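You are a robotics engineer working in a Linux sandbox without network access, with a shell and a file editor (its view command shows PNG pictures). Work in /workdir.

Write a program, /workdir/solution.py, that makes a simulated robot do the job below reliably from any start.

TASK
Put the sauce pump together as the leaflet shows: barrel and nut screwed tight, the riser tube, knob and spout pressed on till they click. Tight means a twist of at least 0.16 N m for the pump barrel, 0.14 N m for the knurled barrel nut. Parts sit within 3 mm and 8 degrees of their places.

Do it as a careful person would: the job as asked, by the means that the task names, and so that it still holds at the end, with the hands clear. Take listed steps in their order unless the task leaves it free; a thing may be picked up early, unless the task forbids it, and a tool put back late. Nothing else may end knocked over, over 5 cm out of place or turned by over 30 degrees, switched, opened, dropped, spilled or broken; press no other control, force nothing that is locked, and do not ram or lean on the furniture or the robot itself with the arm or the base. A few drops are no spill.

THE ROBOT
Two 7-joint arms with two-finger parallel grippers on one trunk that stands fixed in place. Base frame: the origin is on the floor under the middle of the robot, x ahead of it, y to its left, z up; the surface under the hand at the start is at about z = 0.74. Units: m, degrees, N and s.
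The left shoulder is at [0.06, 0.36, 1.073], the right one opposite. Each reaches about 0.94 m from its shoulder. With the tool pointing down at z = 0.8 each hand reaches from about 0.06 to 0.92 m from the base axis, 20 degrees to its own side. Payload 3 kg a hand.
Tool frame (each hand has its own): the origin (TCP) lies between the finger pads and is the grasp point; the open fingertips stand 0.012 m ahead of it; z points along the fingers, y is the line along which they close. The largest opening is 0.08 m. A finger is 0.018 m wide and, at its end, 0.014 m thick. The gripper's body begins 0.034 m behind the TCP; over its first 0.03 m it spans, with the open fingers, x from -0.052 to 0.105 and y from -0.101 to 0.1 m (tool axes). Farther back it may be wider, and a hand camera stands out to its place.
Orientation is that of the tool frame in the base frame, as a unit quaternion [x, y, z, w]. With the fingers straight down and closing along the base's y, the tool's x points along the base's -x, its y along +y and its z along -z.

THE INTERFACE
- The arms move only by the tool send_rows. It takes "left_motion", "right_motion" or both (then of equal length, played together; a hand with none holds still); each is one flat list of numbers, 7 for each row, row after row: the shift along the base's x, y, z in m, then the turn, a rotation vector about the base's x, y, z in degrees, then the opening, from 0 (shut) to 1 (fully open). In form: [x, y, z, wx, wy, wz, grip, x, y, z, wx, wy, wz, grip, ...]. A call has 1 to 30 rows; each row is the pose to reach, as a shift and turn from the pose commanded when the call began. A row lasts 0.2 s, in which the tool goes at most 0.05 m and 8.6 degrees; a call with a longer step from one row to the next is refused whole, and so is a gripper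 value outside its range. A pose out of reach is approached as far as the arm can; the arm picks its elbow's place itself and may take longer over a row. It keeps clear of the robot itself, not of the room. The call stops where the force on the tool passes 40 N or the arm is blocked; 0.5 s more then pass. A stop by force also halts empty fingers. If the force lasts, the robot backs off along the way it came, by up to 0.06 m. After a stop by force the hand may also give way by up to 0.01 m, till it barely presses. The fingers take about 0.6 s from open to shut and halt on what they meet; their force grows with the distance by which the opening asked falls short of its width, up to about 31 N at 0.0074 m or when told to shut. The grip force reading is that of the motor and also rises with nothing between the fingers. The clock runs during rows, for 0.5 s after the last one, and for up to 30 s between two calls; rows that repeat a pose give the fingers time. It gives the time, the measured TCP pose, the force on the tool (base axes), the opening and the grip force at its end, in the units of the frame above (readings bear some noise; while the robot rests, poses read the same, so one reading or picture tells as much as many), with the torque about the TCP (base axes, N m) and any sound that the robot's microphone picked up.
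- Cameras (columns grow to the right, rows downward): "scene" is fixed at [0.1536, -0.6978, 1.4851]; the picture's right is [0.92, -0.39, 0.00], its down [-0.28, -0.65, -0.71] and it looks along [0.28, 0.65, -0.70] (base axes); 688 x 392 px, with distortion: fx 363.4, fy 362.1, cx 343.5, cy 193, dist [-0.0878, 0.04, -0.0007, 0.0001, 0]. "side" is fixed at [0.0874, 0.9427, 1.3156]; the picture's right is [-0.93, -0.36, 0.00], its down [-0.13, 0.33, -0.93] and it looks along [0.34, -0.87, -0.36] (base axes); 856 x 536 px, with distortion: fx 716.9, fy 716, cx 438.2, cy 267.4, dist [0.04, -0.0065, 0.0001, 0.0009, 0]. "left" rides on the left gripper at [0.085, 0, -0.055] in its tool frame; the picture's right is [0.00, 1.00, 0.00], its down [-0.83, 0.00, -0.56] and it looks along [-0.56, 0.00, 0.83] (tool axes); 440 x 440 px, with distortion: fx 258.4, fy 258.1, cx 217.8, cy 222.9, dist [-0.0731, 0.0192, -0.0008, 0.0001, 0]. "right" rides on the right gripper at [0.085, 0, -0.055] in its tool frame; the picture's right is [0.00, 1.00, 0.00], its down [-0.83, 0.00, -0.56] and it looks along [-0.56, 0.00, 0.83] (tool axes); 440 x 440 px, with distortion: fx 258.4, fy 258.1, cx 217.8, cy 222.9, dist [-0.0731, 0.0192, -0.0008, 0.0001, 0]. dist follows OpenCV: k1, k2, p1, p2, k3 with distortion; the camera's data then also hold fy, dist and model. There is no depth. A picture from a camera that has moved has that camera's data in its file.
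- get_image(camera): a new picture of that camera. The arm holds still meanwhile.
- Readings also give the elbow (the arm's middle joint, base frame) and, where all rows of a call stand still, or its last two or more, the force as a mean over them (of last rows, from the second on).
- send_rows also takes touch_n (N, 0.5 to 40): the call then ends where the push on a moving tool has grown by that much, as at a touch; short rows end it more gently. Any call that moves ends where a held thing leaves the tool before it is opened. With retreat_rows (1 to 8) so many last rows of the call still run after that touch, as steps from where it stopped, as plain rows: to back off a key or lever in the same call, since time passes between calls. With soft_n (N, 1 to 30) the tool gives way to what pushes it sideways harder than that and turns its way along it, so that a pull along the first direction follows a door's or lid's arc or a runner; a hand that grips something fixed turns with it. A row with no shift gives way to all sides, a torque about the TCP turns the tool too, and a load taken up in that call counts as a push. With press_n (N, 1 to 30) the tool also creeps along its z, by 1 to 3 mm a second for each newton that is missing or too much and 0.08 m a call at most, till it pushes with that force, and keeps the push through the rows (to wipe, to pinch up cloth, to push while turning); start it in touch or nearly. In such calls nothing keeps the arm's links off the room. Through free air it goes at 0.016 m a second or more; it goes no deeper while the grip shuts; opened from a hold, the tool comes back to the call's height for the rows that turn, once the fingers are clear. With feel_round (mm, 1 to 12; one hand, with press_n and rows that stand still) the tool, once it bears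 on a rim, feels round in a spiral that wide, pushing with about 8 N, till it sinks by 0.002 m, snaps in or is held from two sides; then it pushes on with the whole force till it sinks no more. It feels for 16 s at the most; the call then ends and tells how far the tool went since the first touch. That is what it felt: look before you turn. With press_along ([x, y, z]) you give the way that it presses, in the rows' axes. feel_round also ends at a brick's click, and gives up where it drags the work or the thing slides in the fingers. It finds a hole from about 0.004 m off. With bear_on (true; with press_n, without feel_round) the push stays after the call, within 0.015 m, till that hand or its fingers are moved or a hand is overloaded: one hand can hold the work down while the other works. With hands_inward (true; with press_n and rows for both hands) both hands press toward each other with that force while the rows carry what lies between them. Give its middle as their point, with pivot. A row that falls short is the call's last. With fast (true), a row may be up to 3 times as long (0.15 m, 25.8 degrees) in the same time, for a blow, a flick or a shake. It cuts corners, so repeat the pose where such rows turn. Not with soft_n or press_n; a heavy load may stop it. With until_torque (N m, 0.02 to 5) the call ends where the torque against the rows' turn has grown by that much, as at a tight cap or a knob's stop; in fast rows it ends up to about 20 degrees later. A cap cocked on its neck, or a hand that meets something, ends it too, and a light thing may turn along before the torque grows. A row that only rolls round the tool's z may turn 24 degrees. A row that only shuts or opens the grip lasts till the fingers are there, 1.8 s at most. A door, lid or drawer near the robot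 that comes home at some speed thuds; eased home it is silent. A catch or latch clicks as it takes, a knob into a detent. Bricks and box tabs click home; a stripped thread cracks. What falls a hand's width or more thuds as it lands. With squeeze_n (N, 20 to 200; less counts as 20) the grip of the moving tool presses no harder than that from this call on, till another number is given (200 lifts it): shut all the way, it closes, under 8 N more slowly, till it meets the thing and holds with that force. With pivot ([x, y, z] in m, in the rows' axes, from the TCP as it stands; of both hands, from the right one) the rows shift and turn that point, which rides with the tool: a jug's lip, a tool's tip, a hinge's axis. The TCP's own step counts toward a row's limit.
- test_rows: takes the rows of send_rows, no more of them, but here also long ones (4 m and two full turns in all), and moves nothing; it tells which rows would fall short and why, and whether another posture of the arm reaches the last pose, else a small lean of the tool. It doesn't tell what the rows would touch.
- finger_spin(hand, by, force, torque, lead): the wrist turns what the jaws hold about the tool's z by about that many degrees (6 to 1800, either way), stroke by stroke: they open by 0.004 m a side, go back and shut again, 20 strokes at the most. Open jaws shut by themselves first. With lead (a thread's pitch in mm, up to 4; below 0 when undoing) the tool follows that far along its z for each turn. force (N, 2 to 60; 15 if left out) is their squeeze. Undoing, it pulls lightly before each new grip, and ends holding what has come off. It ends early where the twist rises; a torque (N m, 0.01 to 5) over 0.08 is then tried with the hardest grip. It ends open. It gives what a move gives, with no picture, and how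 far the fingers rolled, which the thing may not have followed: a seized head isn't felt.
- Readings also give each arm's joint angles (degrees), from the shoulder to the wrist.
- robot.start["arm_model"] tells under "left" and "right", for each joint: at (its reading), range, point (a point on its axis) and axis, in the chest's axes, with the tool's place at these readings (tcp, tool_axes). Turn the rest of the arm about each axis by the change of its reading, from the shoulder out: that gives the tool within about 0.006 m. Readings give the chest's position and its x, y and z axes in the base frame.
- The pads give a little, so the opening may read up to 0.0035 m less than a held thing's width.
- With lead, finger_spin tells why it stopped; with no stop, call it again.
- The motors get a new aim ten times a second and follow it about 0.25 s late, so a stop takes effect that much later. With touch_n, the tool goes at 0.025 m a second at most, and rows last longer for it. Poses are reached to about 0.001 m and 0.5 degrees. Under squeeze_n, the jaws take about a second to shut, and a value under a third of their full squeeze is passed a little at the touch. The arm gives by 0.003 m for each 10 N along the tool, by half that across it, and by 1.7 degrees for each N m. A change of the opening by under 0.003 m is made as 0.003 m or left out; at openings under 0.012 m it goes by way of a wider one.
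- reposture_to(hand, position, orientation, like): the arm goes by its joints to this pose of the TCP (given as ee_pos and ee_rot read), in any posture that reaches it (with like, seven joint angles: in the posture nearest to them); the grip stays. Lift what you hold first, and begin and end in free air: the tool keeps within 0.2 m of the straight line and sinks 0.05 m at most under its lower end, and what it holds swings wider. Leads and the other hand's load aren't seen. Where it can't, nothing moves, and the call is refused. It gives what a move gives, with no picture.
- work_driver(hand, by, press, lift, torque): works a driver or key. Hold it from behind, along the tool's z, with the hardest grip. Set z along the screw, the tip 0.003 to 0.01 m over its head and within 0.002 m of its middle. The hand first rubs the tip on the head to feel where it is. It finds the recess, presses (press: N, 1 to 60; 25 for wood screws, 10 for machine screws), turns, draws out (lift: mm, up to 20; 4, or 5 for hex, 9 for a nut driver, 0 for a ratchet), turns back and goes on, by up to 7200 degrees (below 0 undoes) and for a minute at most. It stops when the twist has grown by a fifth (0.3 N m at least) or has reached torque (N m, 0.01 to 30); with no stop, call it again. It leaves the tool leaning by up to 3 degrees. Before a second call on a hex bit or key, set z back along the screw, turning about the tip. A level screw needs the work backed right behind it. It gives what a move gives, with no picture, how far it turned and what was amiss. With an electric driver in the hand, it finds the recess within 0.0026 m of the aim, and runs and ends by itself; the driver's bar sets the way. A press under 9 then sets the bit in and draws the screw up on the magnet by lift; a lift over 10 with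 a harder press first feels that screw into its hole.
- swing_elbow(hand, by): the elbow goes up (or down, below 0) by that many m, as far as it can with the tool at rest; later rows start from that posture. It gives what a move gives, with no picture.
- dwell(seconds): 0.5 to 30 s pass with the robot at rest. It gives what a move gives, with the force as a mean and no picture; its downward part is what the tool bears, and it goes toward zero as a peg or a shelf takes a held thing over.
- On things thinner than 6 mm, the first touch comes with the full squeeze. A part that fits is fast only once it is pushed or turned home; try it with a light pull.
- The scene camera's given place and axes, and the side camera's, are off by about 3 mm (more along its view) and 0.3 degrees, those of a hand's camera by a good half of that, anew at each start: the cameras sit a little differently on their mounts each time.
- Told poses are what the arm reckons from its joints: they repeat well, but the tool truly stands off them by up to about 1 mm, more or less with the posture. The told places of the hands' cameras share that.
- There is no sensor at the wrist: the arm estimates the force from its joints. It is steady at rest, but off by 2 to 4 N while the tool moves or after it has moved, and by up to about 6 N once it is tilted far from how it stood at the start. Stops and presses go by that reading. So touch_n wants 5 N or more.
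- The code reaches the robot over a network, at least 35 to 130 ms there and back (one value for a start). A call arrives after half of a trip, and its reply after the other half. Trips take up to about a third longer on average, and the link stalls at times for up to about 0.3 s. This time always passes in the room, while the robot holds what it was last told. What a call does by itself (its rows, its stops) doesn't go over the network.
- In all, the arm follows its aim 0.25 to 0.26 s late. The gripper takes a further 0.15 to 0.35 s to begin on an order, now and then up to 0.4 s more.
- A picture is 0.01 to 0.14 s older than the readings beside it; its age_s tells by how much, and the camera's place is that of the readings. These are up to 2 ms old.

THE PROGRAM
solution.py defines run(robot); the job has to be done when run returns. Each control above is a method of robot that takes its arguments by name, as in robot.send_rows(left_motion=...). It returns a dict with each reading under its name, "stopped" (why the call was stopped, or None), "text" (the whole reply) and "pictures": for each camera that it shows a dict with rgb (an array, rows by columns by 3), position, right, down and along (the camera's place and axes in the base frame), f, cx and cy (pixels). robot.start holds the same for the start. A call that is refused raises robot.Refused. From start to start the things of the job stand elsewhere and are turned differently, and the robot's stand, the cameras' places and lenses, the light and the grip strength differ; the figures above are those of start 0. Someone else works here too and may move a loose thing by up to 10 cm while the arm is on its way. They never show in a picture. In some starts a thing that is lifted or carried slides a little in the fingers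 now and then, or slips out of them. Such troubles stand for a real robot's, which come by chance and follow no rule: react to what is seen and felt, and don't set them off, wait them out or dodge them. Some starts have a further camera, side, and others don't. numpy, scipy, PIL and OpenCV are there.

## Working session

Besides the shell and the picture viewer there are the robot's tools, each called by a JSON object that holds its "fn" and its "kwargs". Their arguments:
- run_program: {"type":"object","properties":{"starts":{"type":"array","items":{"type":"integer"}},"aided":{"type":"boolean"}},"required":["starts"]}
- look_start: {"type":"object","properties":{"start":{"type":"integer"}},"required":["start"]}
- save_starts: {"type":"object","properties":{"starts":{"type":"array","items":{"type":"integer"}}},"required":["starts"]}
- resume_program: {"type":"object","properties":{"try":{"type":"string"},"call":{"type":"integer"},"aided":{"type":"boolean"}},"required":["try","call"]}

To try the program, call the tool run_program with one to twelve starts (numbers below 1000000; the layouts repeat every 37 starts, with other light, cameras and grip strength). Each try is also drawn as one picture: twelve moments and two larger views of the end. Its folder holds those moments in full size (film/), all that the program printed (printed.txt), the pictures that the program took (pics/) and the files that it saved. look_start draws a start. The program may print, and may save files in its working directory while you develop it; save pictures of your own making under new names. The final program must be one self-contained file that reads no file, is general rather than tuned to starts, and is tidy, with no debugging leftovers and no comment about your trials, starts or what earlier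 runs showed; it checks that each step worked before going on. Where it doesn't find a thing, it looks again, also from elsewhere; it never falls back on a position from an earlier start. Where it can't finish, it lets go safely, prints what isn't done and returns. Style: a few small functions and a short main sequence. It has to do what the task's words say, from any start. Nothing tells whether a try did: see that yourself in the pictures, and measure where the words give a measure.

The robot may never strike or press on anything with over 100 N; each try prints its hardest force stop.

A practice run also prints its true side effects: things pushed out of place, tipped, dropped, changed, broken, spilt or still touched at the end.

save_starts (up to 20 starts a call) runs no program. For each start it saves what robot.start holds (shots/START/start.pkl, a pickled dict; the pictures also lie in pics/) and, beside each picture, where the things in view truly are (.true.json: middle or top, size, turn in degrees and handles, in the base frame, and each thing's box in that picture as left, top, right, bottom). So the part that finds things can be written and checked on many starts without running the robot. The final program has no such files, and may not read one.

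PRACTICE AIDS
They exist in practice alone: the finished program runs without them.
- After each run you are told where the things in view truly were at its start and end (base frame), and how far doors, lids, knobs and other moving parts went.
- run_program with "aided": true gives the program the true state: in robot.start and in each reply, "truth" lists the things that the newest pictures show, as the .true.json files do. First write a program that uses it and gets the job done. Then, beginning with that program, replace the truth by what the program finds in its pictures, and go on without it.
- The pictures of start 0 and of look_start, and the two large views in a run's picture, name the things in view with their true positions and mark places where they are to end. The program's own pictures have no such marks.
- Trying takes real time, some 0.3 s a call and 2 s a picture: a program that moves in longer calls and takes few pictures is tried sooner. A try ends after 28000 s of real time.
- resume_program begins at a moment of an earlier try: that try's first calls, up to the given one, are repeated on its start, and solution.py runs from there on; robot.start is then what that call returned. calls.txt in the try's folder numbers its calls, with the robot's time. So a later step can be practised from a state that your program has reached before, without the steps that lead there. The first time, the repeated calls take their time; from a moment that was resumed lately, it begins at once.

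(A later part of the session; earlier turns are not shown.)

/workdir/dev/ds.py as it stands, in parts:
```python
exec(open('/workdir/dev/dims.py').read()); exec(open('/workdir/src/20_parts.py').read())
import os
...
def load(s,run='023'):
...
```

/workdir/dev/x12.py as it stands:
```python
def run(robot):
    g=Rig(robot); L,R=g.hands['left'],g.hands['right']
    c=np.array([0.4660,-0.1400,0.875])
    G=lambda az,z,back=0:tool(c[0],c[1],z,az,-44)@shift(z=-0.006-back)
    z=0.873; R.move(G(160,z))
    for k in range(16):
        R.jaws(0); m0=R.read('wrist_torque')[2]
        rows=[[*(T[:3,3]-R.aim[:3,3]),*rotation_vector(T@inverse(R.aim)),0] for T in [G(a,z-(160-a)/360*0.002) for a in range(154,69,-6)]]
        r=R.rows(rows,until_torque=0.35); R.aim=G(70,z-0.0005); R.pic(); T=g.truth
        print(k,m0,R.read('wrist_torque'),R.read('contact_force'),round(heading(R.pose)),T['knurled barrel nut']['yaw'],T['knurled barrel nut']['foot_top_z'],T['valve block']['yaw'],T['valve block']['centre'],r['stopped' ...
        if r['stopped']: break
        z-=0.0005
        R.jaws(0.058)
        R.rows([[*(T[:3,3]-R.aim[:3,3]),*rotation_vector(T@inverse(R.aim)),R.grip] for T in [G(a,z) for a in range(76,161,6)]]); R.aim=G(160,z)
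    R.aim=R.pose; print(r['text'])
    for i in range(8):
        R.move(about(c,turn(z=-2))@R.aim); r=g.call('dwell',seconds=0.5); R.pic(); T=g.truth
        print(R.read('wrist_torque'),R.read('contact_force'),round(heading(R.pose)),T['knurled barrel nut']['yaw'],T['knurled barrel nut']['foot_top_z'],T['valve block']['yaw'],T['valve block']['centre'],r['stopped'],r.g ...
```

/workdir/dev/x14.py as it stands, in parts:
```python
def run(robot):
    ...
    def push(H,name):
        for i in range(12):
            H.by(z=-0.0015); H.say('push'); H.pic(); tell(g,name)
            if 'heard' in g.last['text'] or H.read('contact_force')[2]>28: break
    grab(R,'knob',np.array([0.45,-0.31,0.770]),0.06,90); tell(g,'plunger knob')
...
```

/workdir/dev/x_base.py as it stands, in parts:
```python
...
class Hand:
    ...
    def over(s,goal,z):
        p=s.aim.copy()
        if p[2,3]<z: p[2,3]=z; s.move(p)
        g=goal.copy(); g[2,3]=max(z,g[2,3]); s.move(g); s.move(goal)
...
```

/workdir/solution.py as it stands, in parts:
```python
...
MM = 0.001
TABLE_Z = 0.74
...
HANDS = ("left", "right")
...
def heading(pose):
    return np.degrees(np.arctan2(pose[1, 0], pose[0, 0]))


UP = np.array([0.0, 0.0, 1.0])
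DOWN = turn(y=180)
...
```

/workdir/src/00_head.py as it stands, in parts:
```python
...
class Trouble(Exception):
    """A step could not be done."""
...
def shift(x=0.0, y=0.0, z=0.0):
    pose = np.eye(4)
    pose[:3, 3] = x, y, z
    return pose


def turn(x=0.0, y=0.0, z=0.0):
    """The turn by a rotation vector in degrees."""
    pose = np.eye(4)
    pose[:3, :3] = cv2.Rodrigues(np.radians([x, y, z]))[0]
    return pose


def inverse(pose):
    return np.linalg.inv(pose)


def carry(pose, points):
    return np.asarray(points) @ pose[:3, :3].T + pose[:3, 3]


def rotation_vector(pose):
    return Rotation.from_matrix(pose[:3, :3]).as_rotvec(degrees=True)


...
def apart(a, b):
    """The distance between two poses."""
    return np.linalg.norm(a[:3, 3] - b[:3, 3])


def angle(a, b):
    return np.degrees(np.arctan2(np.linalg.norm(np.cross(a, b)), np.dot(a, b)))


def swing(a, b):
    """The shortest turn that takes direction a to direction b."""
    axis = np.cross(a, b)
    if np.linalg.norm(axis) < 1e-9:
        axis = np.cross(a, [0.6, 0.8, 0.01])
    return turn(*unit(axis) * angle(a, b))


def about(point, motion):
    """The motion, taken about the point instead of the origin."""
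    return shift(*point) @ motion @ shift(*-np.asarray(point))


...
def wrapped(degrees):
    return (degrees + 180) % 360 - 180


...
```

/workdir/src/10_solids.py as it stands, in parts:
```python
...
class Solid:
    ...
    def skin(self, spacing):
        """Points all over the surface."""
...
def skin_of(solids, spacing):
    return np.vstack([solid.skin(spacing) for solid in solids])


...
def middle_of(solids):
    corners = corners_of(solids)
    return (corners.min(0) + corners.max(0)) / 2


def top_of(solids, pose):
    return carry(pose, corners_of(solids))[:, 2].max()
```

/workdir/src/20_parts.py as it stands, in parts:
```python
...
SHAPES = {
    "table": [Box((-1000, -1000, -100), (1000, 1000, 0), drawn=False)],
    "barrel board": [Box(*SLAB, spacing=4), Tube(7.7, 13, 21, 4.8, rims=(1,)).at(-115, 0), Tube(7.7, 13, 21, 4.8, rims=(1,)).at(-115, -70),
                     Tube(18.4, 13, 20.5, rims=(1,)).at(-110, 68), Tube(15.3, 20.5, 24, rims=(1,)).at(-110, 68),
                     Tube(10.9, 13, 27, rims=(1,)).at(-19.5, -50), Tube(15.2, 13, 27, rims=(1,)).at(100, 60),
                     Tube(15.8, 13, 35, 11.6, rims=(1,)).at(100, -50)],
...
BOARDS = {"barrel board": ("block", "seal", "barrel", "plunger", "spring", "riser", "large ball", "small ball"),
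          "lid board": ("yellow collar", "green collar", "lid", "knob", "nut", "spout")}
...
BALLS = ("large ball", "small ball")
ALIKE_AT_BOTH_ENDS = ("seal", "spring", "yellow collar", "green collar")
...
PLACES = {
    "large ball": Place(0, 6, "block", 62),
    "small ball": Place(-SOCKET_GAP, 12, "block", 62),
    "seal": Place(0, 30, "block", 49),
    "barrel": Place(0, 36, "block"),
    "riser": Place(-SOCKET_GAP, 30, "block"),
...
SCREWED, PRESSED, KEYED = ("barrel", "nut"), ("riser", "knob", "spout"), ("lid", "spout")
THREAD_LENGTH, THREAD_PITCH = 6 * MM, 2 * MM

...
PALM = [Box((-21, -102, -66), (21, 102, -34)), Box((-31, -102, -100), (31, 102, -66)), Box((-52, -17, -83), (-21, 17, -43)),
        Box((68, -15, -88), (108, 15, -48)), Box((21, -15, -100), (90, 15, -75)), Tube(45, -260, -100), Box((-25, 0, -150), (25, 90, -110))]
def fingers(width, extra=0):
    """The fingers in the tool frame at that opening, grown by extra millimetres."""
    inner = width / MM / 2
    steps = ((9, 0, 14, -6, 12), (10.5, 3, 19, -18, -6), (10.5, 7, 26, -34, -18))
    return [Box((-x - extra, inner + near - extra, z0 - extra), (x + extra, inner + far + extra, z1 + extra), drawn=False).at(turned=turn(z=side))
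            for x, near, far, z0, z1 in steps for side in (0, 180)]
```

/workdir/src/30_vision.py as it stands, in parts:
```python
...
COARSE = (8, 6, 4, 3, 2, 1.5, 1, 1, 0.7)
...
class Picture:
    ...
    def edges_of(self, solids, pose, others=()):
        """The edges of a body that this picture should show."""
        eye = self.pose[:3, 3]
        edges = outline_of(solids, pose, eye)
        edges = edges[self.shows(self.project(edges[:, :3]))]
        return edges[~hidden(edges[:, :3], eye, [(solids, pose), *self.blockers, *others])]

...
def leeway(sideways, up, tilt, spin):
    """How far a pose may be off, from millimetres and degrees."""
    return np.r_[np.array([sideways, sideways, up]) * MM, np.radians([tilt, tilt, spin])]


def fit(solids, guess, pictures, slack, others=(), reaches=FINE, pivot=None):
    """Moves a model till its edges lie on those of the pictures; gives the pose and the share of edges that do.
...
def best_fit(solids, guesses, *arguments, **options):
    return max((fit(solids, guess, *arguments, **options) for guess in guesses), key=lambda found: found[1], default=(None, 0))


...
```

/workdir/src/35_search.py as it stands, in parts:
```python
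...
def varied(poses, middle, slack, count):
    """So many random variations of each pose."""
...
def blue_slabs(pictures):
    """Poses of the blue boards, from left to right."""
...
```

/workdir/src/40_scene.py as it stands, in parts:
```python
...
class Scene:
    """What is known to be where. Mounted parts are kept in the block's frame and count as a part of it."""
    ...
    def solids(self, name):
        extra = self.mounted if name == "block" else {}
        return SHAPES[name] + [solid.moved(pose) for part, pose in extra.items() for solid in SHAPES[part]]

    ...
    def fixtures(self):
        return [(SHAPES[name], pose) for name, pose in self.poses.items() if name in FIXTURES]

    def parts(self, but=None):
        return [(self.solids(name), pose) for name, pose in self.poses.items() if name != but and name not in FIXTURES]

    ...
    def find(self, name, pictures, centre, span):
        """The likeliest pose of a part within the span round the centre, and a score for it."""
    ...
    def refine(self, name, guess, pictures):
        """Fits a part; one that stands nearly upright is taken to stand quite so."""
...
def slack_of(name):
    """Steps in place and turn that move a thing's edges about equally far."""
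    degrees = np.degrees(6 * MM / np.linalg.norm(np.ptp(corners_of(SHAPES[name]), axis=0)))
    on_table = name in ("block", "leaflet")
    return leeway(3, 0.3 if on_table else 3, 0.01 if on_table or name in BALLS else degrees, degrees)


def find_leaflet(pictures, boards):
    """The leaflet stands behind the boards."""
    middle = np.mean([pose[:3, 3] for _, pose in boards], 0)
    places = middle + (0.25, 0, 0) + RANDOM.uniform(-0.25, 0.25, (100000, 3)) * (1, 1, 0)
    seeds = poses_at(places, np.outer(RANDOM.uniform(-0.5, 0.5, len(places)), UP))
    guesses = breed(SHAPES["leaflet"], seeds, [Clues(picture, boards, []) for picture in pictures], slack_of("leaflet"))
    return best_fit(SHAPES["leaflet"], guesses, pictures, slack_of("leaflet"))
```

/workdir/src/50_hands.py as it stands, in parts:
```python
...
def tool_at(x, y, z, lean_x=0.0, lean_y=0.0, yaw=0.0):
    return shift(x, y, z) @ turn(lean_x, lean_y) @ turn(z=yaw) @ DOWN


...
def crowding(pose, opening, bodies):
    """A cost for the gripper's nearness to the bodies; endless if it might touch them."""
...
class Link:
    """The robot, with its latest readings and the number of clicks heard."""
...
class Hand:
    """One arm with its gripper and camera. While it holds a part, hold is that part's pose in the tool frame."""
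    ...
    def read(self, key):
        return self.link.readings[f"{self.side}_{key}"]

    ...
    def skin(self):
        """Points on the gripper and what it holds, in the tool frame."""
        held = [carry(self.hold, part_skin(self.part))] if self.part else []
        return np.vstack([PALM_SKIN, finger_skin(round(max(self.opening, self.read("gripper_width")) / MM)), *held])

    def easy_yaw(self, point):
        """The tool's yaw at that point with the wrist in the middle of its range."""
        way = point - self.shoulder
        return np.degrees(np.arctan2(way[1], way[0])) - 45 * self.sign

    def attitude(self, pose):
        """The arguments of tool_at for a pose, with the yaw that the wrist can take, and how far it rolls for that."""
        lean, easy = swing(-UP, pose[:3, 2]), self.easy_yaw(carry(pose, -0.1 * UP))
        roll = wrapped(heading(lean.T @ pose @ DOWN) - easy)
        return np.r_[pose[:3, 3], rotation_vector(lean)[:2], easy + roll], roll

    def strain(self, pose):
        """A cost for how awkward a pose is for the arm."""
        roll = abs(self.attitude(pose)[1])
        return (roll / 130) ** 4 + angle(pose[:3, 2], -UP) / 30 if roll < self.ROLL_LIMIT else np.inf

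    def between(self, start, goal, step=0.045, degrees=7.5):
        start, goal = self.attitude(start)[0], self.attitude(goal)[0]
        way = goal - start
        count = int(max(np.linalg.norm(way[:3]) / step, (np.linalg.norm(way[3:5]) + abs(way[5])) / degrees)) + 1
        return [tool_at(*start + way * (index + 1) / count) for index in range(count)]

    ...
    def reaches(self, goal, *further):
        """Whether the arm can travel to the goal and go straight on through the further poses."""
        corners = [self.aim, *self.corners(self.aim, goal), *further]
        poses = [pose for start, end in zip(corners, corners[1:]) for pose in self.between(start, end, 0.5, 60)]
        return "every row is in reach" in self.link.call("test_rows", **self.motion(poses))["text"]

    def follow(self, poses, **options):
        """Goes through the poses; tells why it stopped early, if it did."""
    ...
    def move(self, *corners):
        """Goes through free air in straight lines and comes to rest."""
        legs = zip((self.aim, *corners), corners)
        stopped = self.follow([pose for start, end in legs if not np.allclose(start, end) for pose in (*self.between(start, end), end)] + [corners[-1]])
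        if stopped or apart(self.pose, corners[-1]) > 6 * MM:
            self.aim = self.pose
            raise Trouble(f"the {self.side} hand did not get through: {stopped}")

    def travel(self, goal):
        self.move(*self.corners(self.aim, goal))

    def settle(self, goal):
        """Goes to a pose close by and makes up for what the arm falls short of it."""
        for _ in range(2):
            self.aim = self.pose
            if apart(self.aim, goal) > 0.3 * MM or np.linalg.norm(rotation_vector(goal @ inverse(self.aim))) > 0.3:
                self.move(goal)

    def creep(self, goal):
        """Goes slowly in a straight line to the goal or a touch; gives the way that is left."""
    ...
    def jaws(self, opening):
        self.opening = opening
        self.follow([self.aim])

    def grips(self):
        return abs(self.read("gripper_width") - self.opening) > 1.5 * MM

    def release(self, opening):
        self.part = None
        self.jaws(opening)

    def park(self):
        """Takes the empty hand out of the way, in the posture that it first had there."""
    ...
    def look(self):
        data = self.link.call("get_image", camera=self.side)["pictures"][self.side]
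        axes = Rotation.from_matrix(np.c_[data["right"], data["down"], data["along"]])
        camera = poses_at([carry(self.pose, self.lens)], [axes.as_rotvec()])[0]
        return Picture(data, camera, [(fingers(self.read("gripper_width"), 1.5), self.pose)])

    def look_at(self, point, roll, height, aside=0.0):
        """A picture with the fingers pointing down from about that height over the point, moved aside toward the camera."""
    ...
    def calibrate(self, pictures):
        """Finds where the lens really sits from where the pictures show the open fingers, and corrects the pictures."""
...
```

```bash
cd /workdir; python3 - <<'E'
p='src/40_scene.py'; s=open(p).read()
s=s.replace("for part, pose in extra.items() for solid in SHAPES[part]]","for part, pose in extra.items() if part not in SUNK for solid in SHAPES[part]]")
open(p,'w').write(s)
p='src/20_parts.py'; s=open(p).read()
s=s.replace('''THREAD_LENGTH,''','''SUNK = (*BALLS, "seal", "spring")
THREAD_LENGTH,''')
open(p,'w').write(s)
E
cat > src/55_looking.py <<'E'


# ---------------------------------------------------------------- finding things

GLIMPSED, RECOGNISED = 0.33, 0.4


class Cell:
    """The two hands and the scene before them."""

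    def __init__(self, robot):
        self.link, self.scene = Link(robot), Scene()
        self.hands = [Hand(self.link, self.scene, side) for side in HANDS]

    def other(self, hand):
        return self.hands[hand is self.hands[0]]

    def use(self, hand):
        self.other(hand).park()
        return hand

    def nearer(self, point):
        """The hand on the point's side of the gap between the boards."""
        return self.hands[int(point[1] < np.mean([self.scene.poses[board][1, 3] for board in BOARDS]))]

    def observer(self, point):
        hand = self.nearer(point)
        return self.use(self.other(hand) if hand.part else hand)


def look_round(hand, centre):
    return [hand.look_at(centre, roll * hand.sign, 0.25, 0.06) for roll in (110, 20, -70, -140)]


def find_boards(cell):
    """Looks over the table till both boards show; gives each hand's pictures."""
    pictures = [[], []]
    for x, y in ((0.42, 0.25), (0.3, 0.4), (0.55, 0.2)):
        for hand, own in zip(cell.hands, pictures):
            hand.travel(tool_at(x, y * hand.sign - 0.05, 1.12))
            own.append(hand.look())
        slabs = blue_slabs(sum(pictures, []))
        if len(slabs) == len(BOARDS):
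            cell.scene.poses.update(zip(BOARDS, slabs))
            return pictures
    raise Trouble("the boards are not to be seen")


def survey(cell):
    """Calibrates the hand cameras and finds the boards, the leaflet and all parts that show."""
    scene, pictures = cell.scene, find_boards(cell)
    for hand, board, own in zip(cell.hands, BOARDS, pictures):
        own += look_round(cell.use(hand), scene.poses[board][:3, 3])
        hand.calibrate(own)
        scene.poses[board] = fit(SHAPES[board][:1], scene.poses[board], own, leeway(10, 0.3, 0.01, 3), reaches=COARSE)[0]
    leaflet, share = find_leaflet(pictures[0][:-2] + pictures[1][:-2], scene.fixtures()[1:])
    if share > 0.25:
        scene.poses["leaflet"] = leaflet
    for (board, names), own in zip(BOARDS.items(), pictures):
        for name in names:
            spot(scene, name, own, scene.poses[board][:3, 3])


def spot(scene, name, pictures, centre):
    pose, score = scene.find(name, pictures, centre, 0.33)
    if score > GLIMPSED:
        scene.poses[name] = pose
    return score > GLIMPSED


def inspect(cell, name, roll=0):
    """Looks at a thing from close by; gives the pictures if it is about where it was thought to be."""
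    scene = cell.scene
    middle = carry(scene.poses[name], middle_of(scene.solids(name)))
    hand = cell.observer(middle)
    pictures = [hand.look_at(middle, (roll + side) * hand.sign, 0.07) for side in (-50, 50)]
    pose, score = scene.find(name, pictures, middle, 0.035)
    if score > RECOGNISED:
        scene.poses[name] = pose
        return pictures


def missing(scene, name, pictures):
    """Whether pictures that should show a part don't."""
    solids, screens = scene.solids(name), scene.screens(name)
    shown = [picture for picture in pictures if len(picture.edges_of(solids, scene.poses[name], screens)) > 20]
    return len(shown) > 2 and scene.refine(name, scene.poses[name], shown)[1] < 0.18


def locate(cell, name):
    """Finds a thing where it was, else round there, else anywhere on the table; gives close pictures of it."""
    scene = cell.scene
    pictures = name in scene.poses and inspect(cell, name)
    boards = [scene.poses[board][:3, 3] for board in sorted(BOARDS, key=lambda board: name not in BOARDS[board])]
    centres = [np.r_[scene.poses[name][:2, 3], TABLE_Z]] if name in scene.poses else []
    centres += boards + [np.mean(boards, 0) + (x, y, 0) for x, y in itertools.product((-0.12, 0.12), (0, 0.4, -0.4))]
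    for centre, roll in zip(centres, itertools.cycle((0, 80, -80))):
        if pictures:
            break
        around = look_round(cell.observer(centre), centre)
        moved = [part for part in PLACES if part != name and part in scene.poses and missing(scene, part, around)]
        for part in moved:
            del scene.poses[part]
        found = spot(scene, name, around, centre)
        for part in moved:
            spot(scene, part, around, centre)
        pictures = found and inspect(cell, name, roll)
    if not pictures:
        raise Trouble(f"the {name} is not to be found")
    return pictures


def mate_of(scene, name):
    """The solids and pose of what a part goes onto."""
    mate = PLACES[name].mate
    return SHAPES[mate], scene.poses["block"] @ scene.mounted.get(mate, np.eye(4))


def study(cell, hand, name):
    """Measures the assembly with an empty hand; gives the pose in which the part is to end."""
    scene = cell.scene
    for _ in range(3):
        if "block" in scene.poses:
            entry = np.r_[scene.place(name)[:2, 3], top_of(*mate_of(scene, name))]
            pictures = [cell.use(hand).look_at(entry, roll * hand.sign, 0.06, -0.02) for roll in (50, -50)]
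            guesses = varied(scene.poses["block"][None], np.zeros(3), leeway(2, 0, 0, 2), 3)
            pose, share = best_fit(scene.solids("block"), [scene.poses["block"], *guesses], pictures, slack_of("block"), scene.screens("block"), COARSE[2:])
            if share > 0.25:
                scene.poses["block"] = pose
                return shift(*mate_offset(scene, name, pictures)) @ scene.place(name)
        locate(cell, "block")
    raise Trouble("the block can't be measured")


def mate_offset(scene, name, pictures):
    """How far the part's mate stands off its own place, as it may with its play."""
    solids, pose = mate_of(scene, name)
    if PLACES[name].mate != "plunger":
        return np.zeros(3)
    fitted = fit(solids, pose, pictures, leeway(1, 0.3, 0.01, 0.01), scene.parts())[0]
    return (fitted - pose)[:3, 3] * (1, 1, 0)


def sits(cell, hand, name):
    """Whether the part is seen in its place."""
    scene, place = cell.scene, cell.scene.place(name)
    top = np.r_[place[:2, 3], top_of(SHAPES[name], place)]
    for roll in (0, 90, -90):
        picture = cell.use(hand).look_at(top, roll * hand.sign, 0.06, -0.07 if name in SUNK else 0)
        pose, share = fit(SHAPES[name], place, [picture], leeway(1, 1, 0.01, 1), scene.screens(name))
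        if share > 0.2 and apart(pose, place) < 3 * MM:
            return True
    return False
E
cat > src/60_grasps.py <<'E'


# ---------------------------------------------------------------- choosing grasps
# A handle is a round stretch of a part that the jaws can close on (or open into). The tool may spin round it, be pitched
# from along it to across it, and stand back from it. A grasp that is pitched across can't set the part in; it serves to hand it over.

Handle = collections.namedtuple("Handle", "frame width pitches backs spins inside", defaults=(None, None))
Grasp = collections.namedtuple("Grasp", "pose frame width ready shut final cost")
ALONG, ASLANT, ACROSS = (0, 15, -15), (0, 15, -15, 30, -30, 42, -42, 54, -54), (90, -90, 72, -72, 108, -108)
STANDOFF = 0.04


def up_by(millimetres, y=0):
    return shift(0, y * MM, millimetres * MM)


HANDLES = {
    "large ball": [Handle(up_by(11), 22, (0,), (8,))],
    "small ball": [Handle(up_by(8), 16, (0,), (8,))],
    "seal": [Handle(up_by(5), 3, (0,), (12,), inside=(0, 7))],
    "barrel": [Handle(up_by(81), 40, ALONG, (6,)), Handle(up_by(35), 40, ACROSS, (0, 4))],
    "riser": [Handle(up_by(112), 22, ALONG, (0,)), *(Handle(up_by(z), 22, ACROSS, (1, 4, 7)) for z in (55, 30))],
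    "lid": [Handle(up_by(8, -29), 70.5, (0,), (8,), (90, 270), (60, 80))],
    "spring": [Handle(up_by(44), 31.5, ALONG, (6,)), Handle(up_by(15), 31.5, ACROSS, (0, 4))],
    "plunger": [Handle(up_by(85), 13.6, ALONG, (3,)), *(Handle(up_by(z), 13.6, ACROSS, (2, 5, 8)) for z in (45, 30))],
    "nut": [Handle(up_by(9), 49.6, ASLANT, (7, 9))],
    "yellow collar": [Handle(up_by(6), 29.4, ASLANT, (8.5, 10.5))],
    "green collar": [Handle(up_by(6), 29.4, ASLANT, (8.5, 10.5))],
    "knob": [Handle(up_by(9), 37.5, ASLANT, (8, 10))],
    "spout": [Handle(up_by(18), 23.6, ALONG, (7,), (0, 180, 12, -12, 168, 192)),
              *(Handle(up_by(20.1) @ shift(x=-11 * MM) @ turn(y=-82) @ up_by(z), 11.2, ACROSS, (4, 6.5, 9)) for z in (50, 40))],
}


def grasps_of(name, pose):
    """All grasps of a part that lies in that pose, in the part's frame."""
    for handle in HANDLES[name]:
        level = np.degrees(np.arctan2(*(pose @ handle.frame)[2, 1::-1]))
        openings = [handle.inside] if handle.inside else [(handle.width + room, 0) for room in (16, 8)]
        for spin, pitch, back, (ready, shut) in itertools.product(handle.spins or level + np.arange(0, 360, 15), handle.pitches, handle.backs, openings):
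            frame, final = handle.frame @ turn(z=spin), abs(pitch) < 60
            cost = (abs(pitch) / 10 if final else 5 + abs(abs(pitch) - 90) / 40) + (back - handle.backs[0]) / 3 + 1.5 * (ready < openings[0][0])
            yield Grasp(frame @ turn(y=-pitch) @ DOWN @ up_by(-back), frame, handle.width * MM, ready * MM, shut * MM, final, cost)


def loose_opening(grasp):
    """The opening that lets the part go."""
    return grasp.ready if grasp.shut else grasp.width + 6 * MM


def standing_off(tool, distance=STANDOFF):
    return tool @ shift(z=-distance)


def unlike_each_other(options, count):
    """The cheapest of the options (cost, hand, tool pose, ...), leaving out those much like a cheaper one."""
    taken = []
    for option in sorted((option for option in options if option[0] < np.inf), key=lambda option: option[0]):
        if all(option[1] is not hand or np.linalg.norm(rotation_vector(option[2] @ tool.T)) > 12 for hand, tool in taken):
            taken.append((option[1], option[2]))
            yield option[1:]
            if len(taken) == count:
                return


def setting_in(name, place, hold):
    """The tool's pose at the end of setting a part in, before any turning."""
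    tool = shift(z=THREAD_LENGTH * (name in SCREWED)) @ place @ inverse(hold)
    return shift(z=max(0, TABLE_Z + PLACES[name].lowest * MM - tool[2, 3])) @ tool


def hovering(scene, name, tool, hold):
    """That pose raised till the part is just over its mate."""
    return shift(z=top_of(*mate_of(scene, name)) + 12 * MM - (tool @ hold)[2, 3]) @ tool


def choose_spin(hand, name, grasp, hold):
    """The turn about its own axis with which the hand can set the part in, if there is one."""
    scene, options = hand.scene, []
    for spin in [turn(z=spin) for spin in range(0, 1 if name in KEYED else 360, 15)]:
        tool = setting_in(name, scene.place(name) @ spin, hold)
        options.append((hand.strain(tool) + crowding(tool, max(loose_opening(grasp), grasp.width), scene.bodies(name)), hand, tool, spin))
    return next((spin for _, tool, spin in unlike_each_other(options, 6) if hand.reaches(hovering(scene, name, tool, hold), tool)), None)


def choose_meeting(giver, taker, name, held, hold):
    """The giver's pose and the taker's grasp for handing a part over, if there are any."""
    giving, options = [(PALM + fingers(held.ready), np.eye(4))], []
    for grasp in grasps_of(name, hold):
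        taken = hold @ grasp.pose
        cost = grasp.cost + crowding(taken, grasp.ready, giving) if grasp.final and grasp.cost < 1.6 else np.inf
        for slew, spin in itertools.product((0, 30, -30), range(0, 360, 30)) if cost < np.inf else ():
            toward = carry(turn(z=slew), (0, -giver.sign, 0))
            pose = turn(*toward * spin) @ swing(UP - taken[:3, 2], toward)
            if max(pose[2, 2], (pose @ taken)[2, 2]) < 0.1:
                lowest = min(carry(tool, PALM_SKIN[::10])[:, 2].min() for tool in (pose, pose @ taken))
                pose = shift(0.5, 0, giver.scene.level() - min(lowest, -0.08)) @ pose
                backward = sum(max(0, -tool[0, 2]) for tool in (pose, pose @ taken))
                options.append((cost + giver.strain(pose) + taker.strain(pose @ taken) + 3 * backward, taker, pose @ taken, pose, grasp))
    for _, tool, pose, grasp in unlike_each_other(options, 8):
        if giver.reaches(pose) and taker.reaches(standing_off(tool, 0.12), tool) and choose_spin(taker, name, grasp, inverse(grasp.pose)) is not None:
            return pose, grasp


def choose_pick(cell, name):
    """The hand, tool pose and grasp for picking a part up so that it can then be set in."""
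    scene, options = cell.scene, []
    found, bodies = scene.poses[name], scene.bodies(name)
    for pose in [found] + [found @ about(middle_of(SHAPES[name]), DOWN)] * (name in ALIKE_AT_BOTH_ENDS):
        for grasp in grasps_of(name, pose):
            tool = pose @ grasp.pose
            if angle(tool[:3, 2], -UP) < 50:
                cost = grasp.cost + crowding(tool, grasp.ready, bodies)
                options += [(cost + hand.strain(tool) + 4 * (hand is not cell.nearer(tool[:3, 3])), hand, tool, grasp) for hand in cell.hands]
    for hand, tool, grasp in unlike_each_other(options, 25):
        hold = inverse(grasp.pose)
        if crowding(standing_off(tool), grasp.ready, bodies) < np.inf and cell.use(hand).reaches(standing_off(tool), tool):
            if (choose_spin(hand, name, grasp, hold) if grasp.final else choose_meeting(hand, cell.other(hand), name, grasp, hold)) is not None:
                return hand, tool, grasp
    raise Trouble(f"there is no way to grasp the {name}")


def choose_stroke(cell, name):
    """The hand and the tool poses of the longest stroke that turns a screwed part clockwise, and the opening for the way back."""
    handle, place = HANDLES[name][0], shift(z=THREAD_LENGTH / 2) @ cell.scene.place(name)
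    grip = up_by(87) @ DOWN if name == "barrel" else up_by(15) @ turn(y=44) @ DOWN @ up_by(-6)
    opening, bodies = (handle.width + 9) * MM, cell.scene.bodies(name)
    tools = [place @ turn(z=-spin) @ grip for spin in range(0, 360, 6)]
    costs = [crowding(tool, opening, bodies) for tool in tools]
    for count in (36, 24, 18, 12):
        options = []
        for hand, first in itertools.product(cell.hands, range(0, len(tools), 2)):
            arc = np.arange(first, first + count) % len(tools)
            stroke = [shift(z=-THREAD_PITCH * step / len(tools)) @ tools[index] for step, index in enumerate(arc)]
            options.append((np.mean([costs[index] + hand.strain(tools[index]) for index in arc]), hand, stroke[0], stroke))
        for hand, _, stroke in unlike_each_other(options, 8):
            if cell.use(hand).reaches(standing_off(stroke[0]), *stroke[::4], stroke[-1], *stroke[::-4]):
                return hand, stroke, opening
    raise Trouble(f"there is no way to turn the {name}")
E
cat > src/70_steps.py <<'E'


# ---------------------------------------------------------------- handling parts

def take(hand, name, tool, grasp):
    """Goes in from standing off, and grips."""
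    hand.settle(standing_off(tool, 0.025))
    sink = 3 * MM * (name == "seal")
    left = hand.creep(standing_off(tool, -sink))
    if left < sink + 2.5 * MM:
        hand.jaws(grasp.shut)
        if hand.grips() and abs(hand.read("gripper_width") - grasp.width) < 3 * MM:
            hand.part, hand.grasp = name, grasp
            hand.hold = shift(*(inverse(hand.pose) @ tool)[:3, 3] * (1, 0, 1)) @ inverse(grasp.pose)
            return
    width = hand.read("gripper_width")
    hand.jaws(grasp.ready)
    hand.creep(standing_off(tool))
    raise Trouble(f"the {hand.side} hand missed the {name}: {left / MM:.0f} mm short, {width / MM:.0f} mm open")


def measure_hold(hand, picture):
    """Fits the held part to a picture of the hand's own camera."""
    if hand.part not in (*BALLS, "seal"):
        pose = hand.pose @ hand.hold
        slack = leeway(1.5, 1.5, 1, 4) * (1, 0.1, 1, 0.1, 1, 1)
        fitted, share = fit(SHAPES[hand.part], pose, [picture], slack, reaches=COARSE[2:], pivot=pose @ hand.grasp.frame)
        if share > 0.2:
            hand.hold = inverse(hand.pose) @ fitted


def pick(cell, name):
    """Finds a part and lifts it; gives the hand that holds it and the pose in which the part is to end."""
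    scene, pictures = cell.scene, locate(cell, name)
    hand, tool, grasp = choose_pick(cell, name)
    place = study(cell, hand if grasp.final else cell.other(hand), name)
    cell.use(hand).opening = grasp.ready
    hand.travel(standing_off(tool))
    before, picture = scene.poses[name], hand.look()
    if scene.refine(name, before, [picture])[1] < 0.15:
        raise Trouble(f"the {name} is no longer there")
    pose = scene.refine(name, before, [*pictures, picture])[0]
    point = carry(inverse(before), tool[:3, 3])
    take(hand, name, shift(*carry(pose, point) - tool[:3, 3]) @ tool, grasp)
    del scene.poses[name]
    hand.creep(shift(z=0.025) @ hand.aim)
    hand.move(shift(z=0.03) @ hand.aim)
    measure_hold(hand, hand.look())
    return hand, place


def hand_over(cell, giver):
    """Passes the part to the other hand, which takes it from its top end."""
    name, taker = giver.part, cell.other(giver)
    taker.park()
    meeting = choose_meeting(giver, taker, name, giver.grasp, giver.hold)
    if not meeting:
        put_down(cell, giver)
        raise Trouble(f"the {name} can't be handed over as it is held")
    pose, grasp = meeting
    giver.travel(pose)
    measure_hold(giver, giver.look())
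    tool = giver.pose @ giver.hold @ grasp.pose
    taker.opening = grasp.ready
    taker.travel(standing_off(tool, 0.12))
    taker.move(standing_off(tool))
    seen = fit(SHAPES[name], giver.pose @ giver.hold, [taker.look()], leeway(1.5, 1.5, 1, 1), [(PALM + fingers(giver.grasp.width), giver.pose)])[0]
    try:
        take(taker, name, seen @ grasp.pose, grasp)
    except Trouble:
        taker.move(standing_off(tool, 0.12))
        raise
    giver.release(giver.grasp.ready)
    giver.move(standing_off(giver.aim, 0.1))
    giver.park()
    measure_hold(taker, taker.look())
    return taker


def put_down(cell, hand):
    """Lays what the hand holds on the freest spot of its board."""
    scene, name = cell.scene, hand.part
    board = scene.poses[list(BOARDS)[hand.sign < 0]]
    spots = carry(board, [(x, y, 0.013) for x in np.linspace(-0.1, 0.1, 9) for y in np.linspace(-0.06, 0.06, 5)])
    taken = cKDTree(np.vstack([carry(pose, skin_of(solids, 10 * MM)) for solids, pose in scene.screens() if solids]))
    spot = spots[taken.query(spots)[0].argmax()]
    tool = tool_at(*spot, yaw=cell.use(hand).easy_yaw(spot))
    tool[2, 3] += spot[2] - carry(tool, hand.skin())[:, 2].min()
    hand.travel(shift(z=0.03) @ tool)
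    hand.creep(shift(z=-0.02) @ tool)
    scene.poses[name] = hand.pose @ hand.hold
    hand.release(hand.grasp.ready)
    hand.move(shift(z=0.05) @ hand.aim)


def lower(hand, name, goal):
    """Lowers the part to the goal, feeling for the way in where it lands on a rim; tells whether it got there."""
    beyond = 0 if PLACES[name].lowest else 5 * MM
    for feeling in (True, False):
        left = hand.creep(shift(z=goal[2, 3] - beyond - hand.aim[2, 3]) @ hand.aim) - beyond
        if left > 3.5 * MM and feeling:
            hand.follow([hand.aim] * 3, press_n=10, feel_round=3, press_along=[0, 0, -1])
        if hand.pose[2, 3] - goal[2, 3] < 3.5 * MM:
            return not beyond or left > -4 * MM
    return False


def press(hand, clicks):
    """Pushes the held part down till one more click has been heard; tells whether it has."""
    rest = hand.read("contact_force")[2]
    for _ in range(12):
        if hand.link.clicks > clicks or hand.read("contact_force")[2] > rest + 31:
            break
        hand.follow([shift(z=-1.2 * MM) @ hand.aim] * 2)
    hand.follow([shift(z=hand.pose[2, 3] - hand.aim[2, 3]) @ hand.aim] * 2)
    return hand.link.clicks > clicks


def set_in(cell, hand, place):
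    """Carries the held part to the assembly, sets it in and lets go."""
    scene, name, clicks = cell.scene, hand.part, cell.link.clicks
    spin = choose_spin(cell.use(hand), name, hand.grasp, hand.hold)
    if spin is None:
        put_down(cell, hand)
        raise Trouble(f"the {name} can't be set in as it is held")
    hand.travel(hovering(scene, name, setting_in(name, place @ spin, hand.hold), hand.hold))
    picture = hand.look()
    measure_hold(hand, picture)
    if not still_there(scene, hand, picture):
        raise Trouble("the block has moved")
    goal = setting_in(name, place @ spin, hand.hold)
    above = hovering(scene, name, goal, hand.hold)
    hand.settle(above)
    if not lower(hand, name, goal) or name in PRESSED and not press(hand, clicks):
        height = hand.pose[2, 3] - goal[2, 3]
        hand.creep(shift(z=above[2, 3] - hand.aim[2, 3]) @ hand.aim)
        raise Trouble(f"the {name} did not go home; it stayed {height / MM:.0f} mm above its place")
    hand.release(loose_opening(hand.grasp))
    scene.poses[name] = place
    hand.move(shift(z=0.04) @ hand.aim)


def still_there(scene, hand, picture):
    """Whether the assembly shows where it should, as far as the held part lets it be seen."""
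    solids, pose, held = scene.solids("block"), scene.poses["block"], [(SHAPES[hand.part], hand.pose @ hand.hold)]
    if hand.part == "lid":
        return True
    fitted, share = fit(solids, pose, [picture], slack_of("block"), held)
    return share > 0.2 and apart(fitted, pose) < 3 * MM


def screw(cell, name):
    """Turns a part clockwise, stroke by stroke, till it takes a firm twist."""
    hand, stroke, opening = choose_stroke(cell, name)
    hand.opening = opening
    hand.travel(standing_off(stroke[0]))
    if hand.creep(stroke[0]) > 3 * MM:
        raise Trouble(f"something is in the way at the {name}")
    twist, axis = 0, cell.scene.place(name)[:3, 3]
    for _ in range(int(1.5 * THREAD_LENGTH / THREAD_PITCH * 60 / (len(stroke) - 3))):
        hand.jaws(0)
        if not hand.grips():
            break
        if hand.follow(stroke[1:-2], until_torque=0.3):
            hand.follow([about(axis, turn(z=-degrees)) @ hand.aim for degrees in (2, 4, 6, 8, 10, 12, 12)])
        loaded = hand.read("wrist_torque")[2]
        hand.jaws(opening)
        twist = loaded - hand.read("wrist_torque")[2]
        if twist > FIRM_TWIST:
            break
        nearest = np.argmax([np.trace(pose[:3, :3].T @ hand.aim[:3, :3]) for pose in stroke])
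        hand.follow([*hand.between(hand.aim, stroke[nearest]), *stroke[nearest::-1], stroke[0]])
    hand.jaws(opening)
    hand.move(standing_off(hand.aim))
    if twist <= FIRM_TWIST:
        raise Trouble(f"the {name} did not get tight")
    return hand
E
cat > src/90_main.py <<'E'


# ---------------------------------------------------------------- the job

def bring(cell, name):
    """Gets a part into its place, from wherever it is; gives the hand that did it."""
    hand = next((hand for hand in cell.hands if hand.part), None)
    if hand:
        place = study(cell, cell.other(hand), name)
    else:
        hand, place = pick(cell, name)
    if not hand.grasp.final:
        hand = hand_over(cell, hand)
    set_in(cell, hand, place)
    return hand


def install(cell, name):
    """Does one step of the leaflet, and tries again where something goes wrong."""
    scene = cell.scene
    for _ in range(TRIES):
        try:
            hand = bring(cell, name)
            if name in SCREWED:
                hand = screw(cell, name)
            if not sits(cell, hand, name):
                raise Trouble(f"the {name} is not seen in its place")
            scene.mounted[name] = inverse(scene.poses["block"]) @ scene.place(name)
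            del scene.poses[name]
            return
        except Trouble as trouble:
            print(f"Trying again: {trouble}.")
    raise Trouble(f"the {name} is not in its place after {TRIES} tries")


def clear_away(cell):
    for hand in sorted(cell.hands, key=lambda hand: bool(hand.part)):
        try:
            if hand.part:
                put_down(cell, hand)
            hand.park()
        except Trouble as trouble:
            print(f"While clearing away: {trouble}.")


def run(robot):
    cell = Cell(robot)
    try:
        survey(cell)
        for name in PLACES:
            install(cell, name)
        print("The pump is assembled.")
    except Trouble as trouble:
        print(f"Stopped: {trouble}. Not done:", ", ".join(name for name in PLACES if name not in cell.scene.mounted))
    clear_away(cell)
E
python3 - <<'E'
p='/workdir/src/20_parts.py'; s=open(p).read()
s=s.replace("THREAD_LENGTH, THREAD_PITCH = 6 * MM, 2 * MM","THREAD_LENGTH, THREAD_PITCH, FIRM_TWIST = 6 * MM, 2 * MM, 0.24\nTRIES = 6")
open(p,'w').write(s)
E
```

```text
(no output)
```

```bash
cd /workdir; cat > dev/debug.py <<'E'


# ======== development only
import pickle, time, traceback, os
TN={'block':'valve block','large ball':'large valve ball','small ball':'small valve ball','seal':'barrel seal','barrel':'pump barrel','riser':'riser tube','lid':'pump lid','spring':'return spring','plunger':'plunger','nut':'knurled barrel nut','knob':'plunger knob','spout':'sauce spout','yellow collar':'portion collar','green collar':'portion collar'}
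class D: n=0; truth=[]; events=[]; log=None; cell=None; clock=0; t0=time.time(); depth=0
def say(*a):
    D.log.write(f'[{D.n} {D.clock:.0f}s {time.time()-D.t0:.0f}r] '+' '.join(str(np.round(x,2)) if isinstance(x,(float,np.ndarray,np.floating)) else str(x) for x in a)+'\n'); D.log.flush()
def vs(n,P):
    if P is None: return 'none'
    c=carry(P,middle_of(SHAPES[n])); l=[t for t in D.truth if t['name']==TN[n]]
    if not l: return f'at {c.round(3)}'
    t=min(l,key=lambda t:np.linalg.norm(c-t['centre']))
    return f"err {((c-t['centre'])*1000).round(1)} tilt {angle(P[:3,2],UP):.1f}/{t['tilt']}"+(f" yaw {wrapped(heading(P)-t['yaw']-90):.1f}" if n in('block','lid') else '')
def event(kind,name,pics,**k):
    s=D.cell.scene
    D.events.append(dict(kind=kind,name=name,n=D.n,pics=[(*p.tag,p.pose.copy()) for p in pics],poses=dict(s.poses),mounted=dict(s.mounted),truth=D.truth,**k))
_call=Link.call
def call(self,control,**a):
    D.n+=1; r=_call(self,control,**a); D.clock=self.readings['clock']
    if r.get('truth'):
        names={t['name'] for t in r['truth']}; D.truth=[t for t in D.truth if t['name'] not in names]+r['truth']
    if control=='test_rows':
        if 'every row' not in r['text']: say('   test:',r['text'][:230].replace('\n',' | '))
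    elif control!='get_image':
        extra=[l[:170] for l in r['text'].split('\n') if not l.startswith(('left','right','chest','clock','stops so far')) and 'changed by as much' not in l]
        if extra: say('   reply:',extra)
    return r
Link.call=call
def wrap(owner,fname,after,before=None):
    f=getattr(owner,fname) if owner else globals()[fname]
    def g(*a,**k):
        b=before(*a,**k) if before else None
        r=f(*a,**k); after(r,b,*a,**k); return r
    setattr(owner,fname,g) if owner else globals().__setitem__(fname,g)
def _look(r,b,h): r.tag=(D.n,h.side,h.read('gripper_width'),h.pose)
wrap(Hand,'look',_look)
def _find(r,b,s,n,pics,c,span): say(' find',n,span,'score',float(r[1]),vs(n,r[0])); event('find',n,pics,centre=c,span=span,result=r)
wrap(Scene,'find',_find)
_fit=fit
def fit(solids,guess,pictures,*a,**k):
    r=_fit(solids,guess,pictures,*a,**k); who=traceback.extract_stack(limit=2)[0].name
    if who in('measure_hold','sits','still_there','mate_offset','hand_over'):
        n=next((n for n in TN if SHAPES[n] is solids),'block')
        say('  fit',who,n,'share',float(r[1]),'moved',(r[0]-guess)[:3,3]*1000,vs(n,r[0])); event(who,n,pictures,guess=guess,result=r,pivot=k.get('pivot'))
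    return r
_best=best_fit
def best_fit(solids,guesses,pictures,*a,**k):
    r=_best(solids,guesses,pictures,*a,**k); who=traceback.extract_stack(limit=2)[0].name
    if who=='study': say('  study share',float(r[1]),vs('block',r[0])); event(who,'block',pictures,result=r)
    if who=='find_leaflet': say('  leaflet',float(r[1]))
    return r
_refine=Scene.refine
def refine(s,n,guess,pics):
    r=_refine(s,n,guess,pics); who=traceback.extract_stack(limit=2)[0].name
    if who!='find': say('  refine',who,n,len(pics),'share',float(r[1]),vs(n,r[0])); event('refine',n,pics,guess=guess,result=r)
    return r
Scene.refine=refine
def att(h,T): a,r=h.attitude(T); return f'{h.side} {a[:3].round(3)} lean {a[3:5].round()} roll {r:.0f}'
wrap(None,'choose_pick',lambda r,b,c,n:say(' pick',n,att(r[0],r[1]),'final' if r[2].final else 'PASS','cost',float(r[2].cost),'crowd',float(crowding(r[1],r[2].ready,c.scene.bodies(n)))))
wrap(None,'choose_stroke',lambda r,b,c,n:say(' stroke',n,att(r[0],r[1][0]),len(r[1])))
wrap(None,'choose_meeting',lambda r,b,g,t,n,held,hold:say(' meeting',r and (att(g,r[0]),att(t,r[0]@hold@r[1].pose),r[1].cost)))
wrap(Hand,'creep',lambda r,b,h,g:say('  creep left',float(r*1000),'z',float(h.pose[2,3]*1000),'calls',D.n-b,'F',h.read('contact_force')),lambda *a:D.n)
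wrap(Hand,'jaws',lambda r,b,h,o:say('  jaws',float(o*1000),'->',round(h.read('gripper_width')*1000,1),'Mz',b,h.read('wrist_torque')[2]),lambda h,o:h.read('wrist_torque')[2])
wrap(None,'press',lambda r,b,h,c:say('  press',r,'z',float(h.pose[2,3]*1000)))
wrap(Hand,'calibrate',lambda r,b,h,p:say(' lens',(h.lens-CAMERA[:3,3])*1000))
def _pre_install(c,n):
    say('==',n); pickle.dump(dict(poses=c.scene.poses,mounted=c.scene.mounted,hands=[(h.lens,h.home_joints,h.opening) for h in c.hands]),open(f'state_{D.n}.pkl','wb'))
def _post_install(r,b,c,n): say(' done',n,vs(n,c.scene.place(n)))
wrap(None,'install',_post_install,_pre_install)
_print=print
def print(*a): _print(*a); say('!!',*a)
_Cell=Cell
def Cell(robot):
    D.cell=_Cell(robot); return D.cell
RESUME=None; ONLY=None
_survey=survey
def survey(cell):
    if not RESUME: return _survey(cell)
    st=pickle.load(open(f'/workdir/runs/{RESUME[0]}/state_{RESUME[1]}.pkl','rb')); D.n=RESUME[1]
    cell.scene.poses,cell.scene.mounted=st['poses'],st['mounted']
    for h,v in zip(cell.hands,st['hands']): h.lens,h.home_joints,h.opening=v
_install=install
def install(c,n):
    if n not in c.scene.mounted and (not ONLY or n in ONLY): _install(c,n)
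_run=run
def run(robot):
    D.log=open('log.txt','w'); D.n=0; D.events=[]; D.truth=robot.start.get('truth') or []; D.t0=time.time()
    try: _run(robot)
    finally:
        say('end'); pickle.dump(D.events,open('events.pkl','wb'))
E
cat > dev/mk.sh <<'E'
#!/bin/bash
# mk.sh final | mk.sh [python lines appended after the debug layer]
cd /workdir
if [ "$1" = final ]; then cat src/*.py > solution.py; else (cat src/*.py dev/debug.py; for l in "$@"; do echo "$l"; done) > solution.py; fi
python3 -c "exec(compile(open('solution.py').read(),'s','exec'))" && wc -l solution.py
E
chmod +x dev/mk.sh; dev/mk.sh; python3 -m pyflakes --version
```

```text
1584 solution.py
python3.13: No module named pyflakes
```

{"fn": "run_program", "kwargs": {"starts": [0], "aided": true}}

```text
start 0: the program crashed; ended at 474 s after 335 calls; force stops 0; side effects: none; picture: runs/024_start0/film.png
truly, at the start (base frame, m): valve block middle [0.467, -0.165, 0.764], turned -89.0 degrees; large valve ball middle [0.44, 0.065, 0.771], turned -90.0 degrees; small valve ball middle [0.44, -0.005, 0.767], turned -90.0 degrees; barrel seal middle [0.445, 0.133, 0.764], turned -90.0 degrees; pump lid middle [0.655, -0.375, 0.772], turned -90.0 degrees; return spring middle [0.492, 0.026, 0.78], turned 85.0 degrees; plunger middle [0.372, 0.082, 0.794], turned -152.0 degrees; portion collar middle [0.564, -0.378, 0.759], turned 162.0 degrees; portion collar middle [0.424, -0.362, 0.759], turned 162.0 degrees; pump barrel middle [0.655, 0.125, 0.798], turned -90.0 degrees; riser tube middle [0.655, 0.015, 0.821], turned -90.0 degrees; knurled barrel nut middle [0.545, -0.31, 0.762], turned -90.0 degrees; plunger knob middle [0.45, -0.31, 0.765], turned -90.0 degrees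; sauce spout middle [0.422, -0.422, 0.761], turned -169.0 degrees; barrel board middle [0.555, 0.065, 0.757], turned -90.0 degrees; lid board middle [0.555, -0.375, 0.752], turned -90.0 degrees
truly, at the end (base frame, m): valve block middle [0.467, -0.165, 0.764], turned -89.0 degrees; large valve ball middle [0.467, -0.141, 0.757], turned -126.0 degrees; small valve ball middle [0.468, -0.206, 0.76], turned -16.0 degrees; barrel seal middle [0.467, -0.141, 0.773], turned -89.0 degrees; pump lid middle [0.655, -0.375, 0.772], turned -90.0 degrees; return spring middle [0.492, 0.026, 0.78], turned 85.0 degrees; plunger middle [0.372, 0.082, 0.794], turned -152.0 degrees; portion collar middle [0.564, -0.378, 0.759], turned 162.0 degrees; portion collar middle [0.424, -0.362, 0.759], turned 162.0 degrees; pump barrel middle [0.467, -0.141, 0.827], turned -116.0 degrees; riser tube middle [0.655, 0.015, 0.821], turned -90.0 degrees; knurled barrel nut middle [0.545, -0.31, 0.762], turned -90.0 degrees; plunger knob middle [0.45, -0.31, 0.765], turned -90.0 degrees; sauce spout middle [0.422, -0.422, 0.761], turned -169.0 degrees; barrel board middle [0.555, 0.065, 0.757], turned -90.0 degrees; lid board middle [0.555, -0.375, 0.752], turned -90.0 degrees
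n_path("solution.py")["run"](Robot())
  File "solution.py", line 1582, in run
    try: _run(robot)
         ~~~~^^^^^^^
  File "solution.py", line 1489, in run
    install(cell, name)
    ~~~~~~~^^^^^^^^^^^^
  File "solution.py", line 1578, in install
    if n not in c.scene.mounted and (not ONLY or n in ONLY): _install(c,n)
                                                             ~~~~~~~~^^^^^
  File "solution.py", line 1527, in g
    r=f(*a,**k); after(r,b,*a,**k); return r
  File "solution.py", line 1461, in install
    hand = bring(cell, name)
  File "solution.py", line 1449, in bring
    hand, place = pick(cell, name)
                  ~~~~^^^^^^^^^^^^
  File "solution.py", line 1296, in pick
    hand, tool, grasp = choose_pick(cell, name)
                        ~~~~~~~~~~~^^^^^^^^^^^^
  File "solution.py", line 1527, in g
    r=f(*a,**k); after(r,b,*a,**k); return r
  File "solution.py", line 1240, in choose_pick
    if (choose_spin(hand, name, grasp, hold) if grasp.final else choose_meeting(hand, cell.other(hand), name, grasp, hold)) is not None:
                                                                 ~~~~~~~~~~~~~~^^^^^^^^^^^^^^^^^^^^^^^^^^^^^^^^^^^^^^^^^^^
  File "solution.py", line 1527, in g
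    r=f(*a,**k); after(r,b,*a,**k); return r
  File "solution.py", line 1222, in choose_meeting
    for _, tool, pose, grasp in unlike_each_other(options, 8):
                                ~~~~~~~~~~~~~~~~~^^^^^^^^^^^^
  File "solution.py", line 1181, in unlike_each_other
    if all(option[1] is not hand or np.linalg.norm(rotation_vector(option[2] @ tool.T)) > 12 for hand, tool in taken):
       ~~~^^^^^^^^^^^^^^^^^^^^^^^^^^^^^^^^^^^^^^^^^^^^^^^^^^^^^^^^^^^^^^^^^^^^^^^^^^^^^^^^^^^^^^^^^^^^^^^^^^^^^^^^^^^
  File "solution.py", line 1181, in <genexpr>
    if all(option[1] is not hand or np.linalg.norm(rotation_vector(option[2] @ tool.T)) > 12 for hand, tool in taken):
                                                   ~~~~~~~~~~~~~~~^^^^^^^^^^^^^^^^^^^^
  File "solution.py", line 51, in rotation_vector
    return Rotation.from_matrix(pose[:3, :3]).as_rotvec(degrees=True)
           ~~~~~~~~~~~~~~~~~~~~^^^^^^^^^^^^^^
  File "scipy/spatial/transform/_rotation.pyx", line 1143, in scipy.spatial.transform._rotation.Rotation.from_matrix
ValueError: Non-positive determinant (left-handed or null coordinate frame) in rotation matrix 0: [[ 0.16854961  0.5147268  -0.37448937]
 [ 0.78584938 -0.49438012 -0.37097039]
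 [-0.12268208 -0.71454614  0.66277682]].
```

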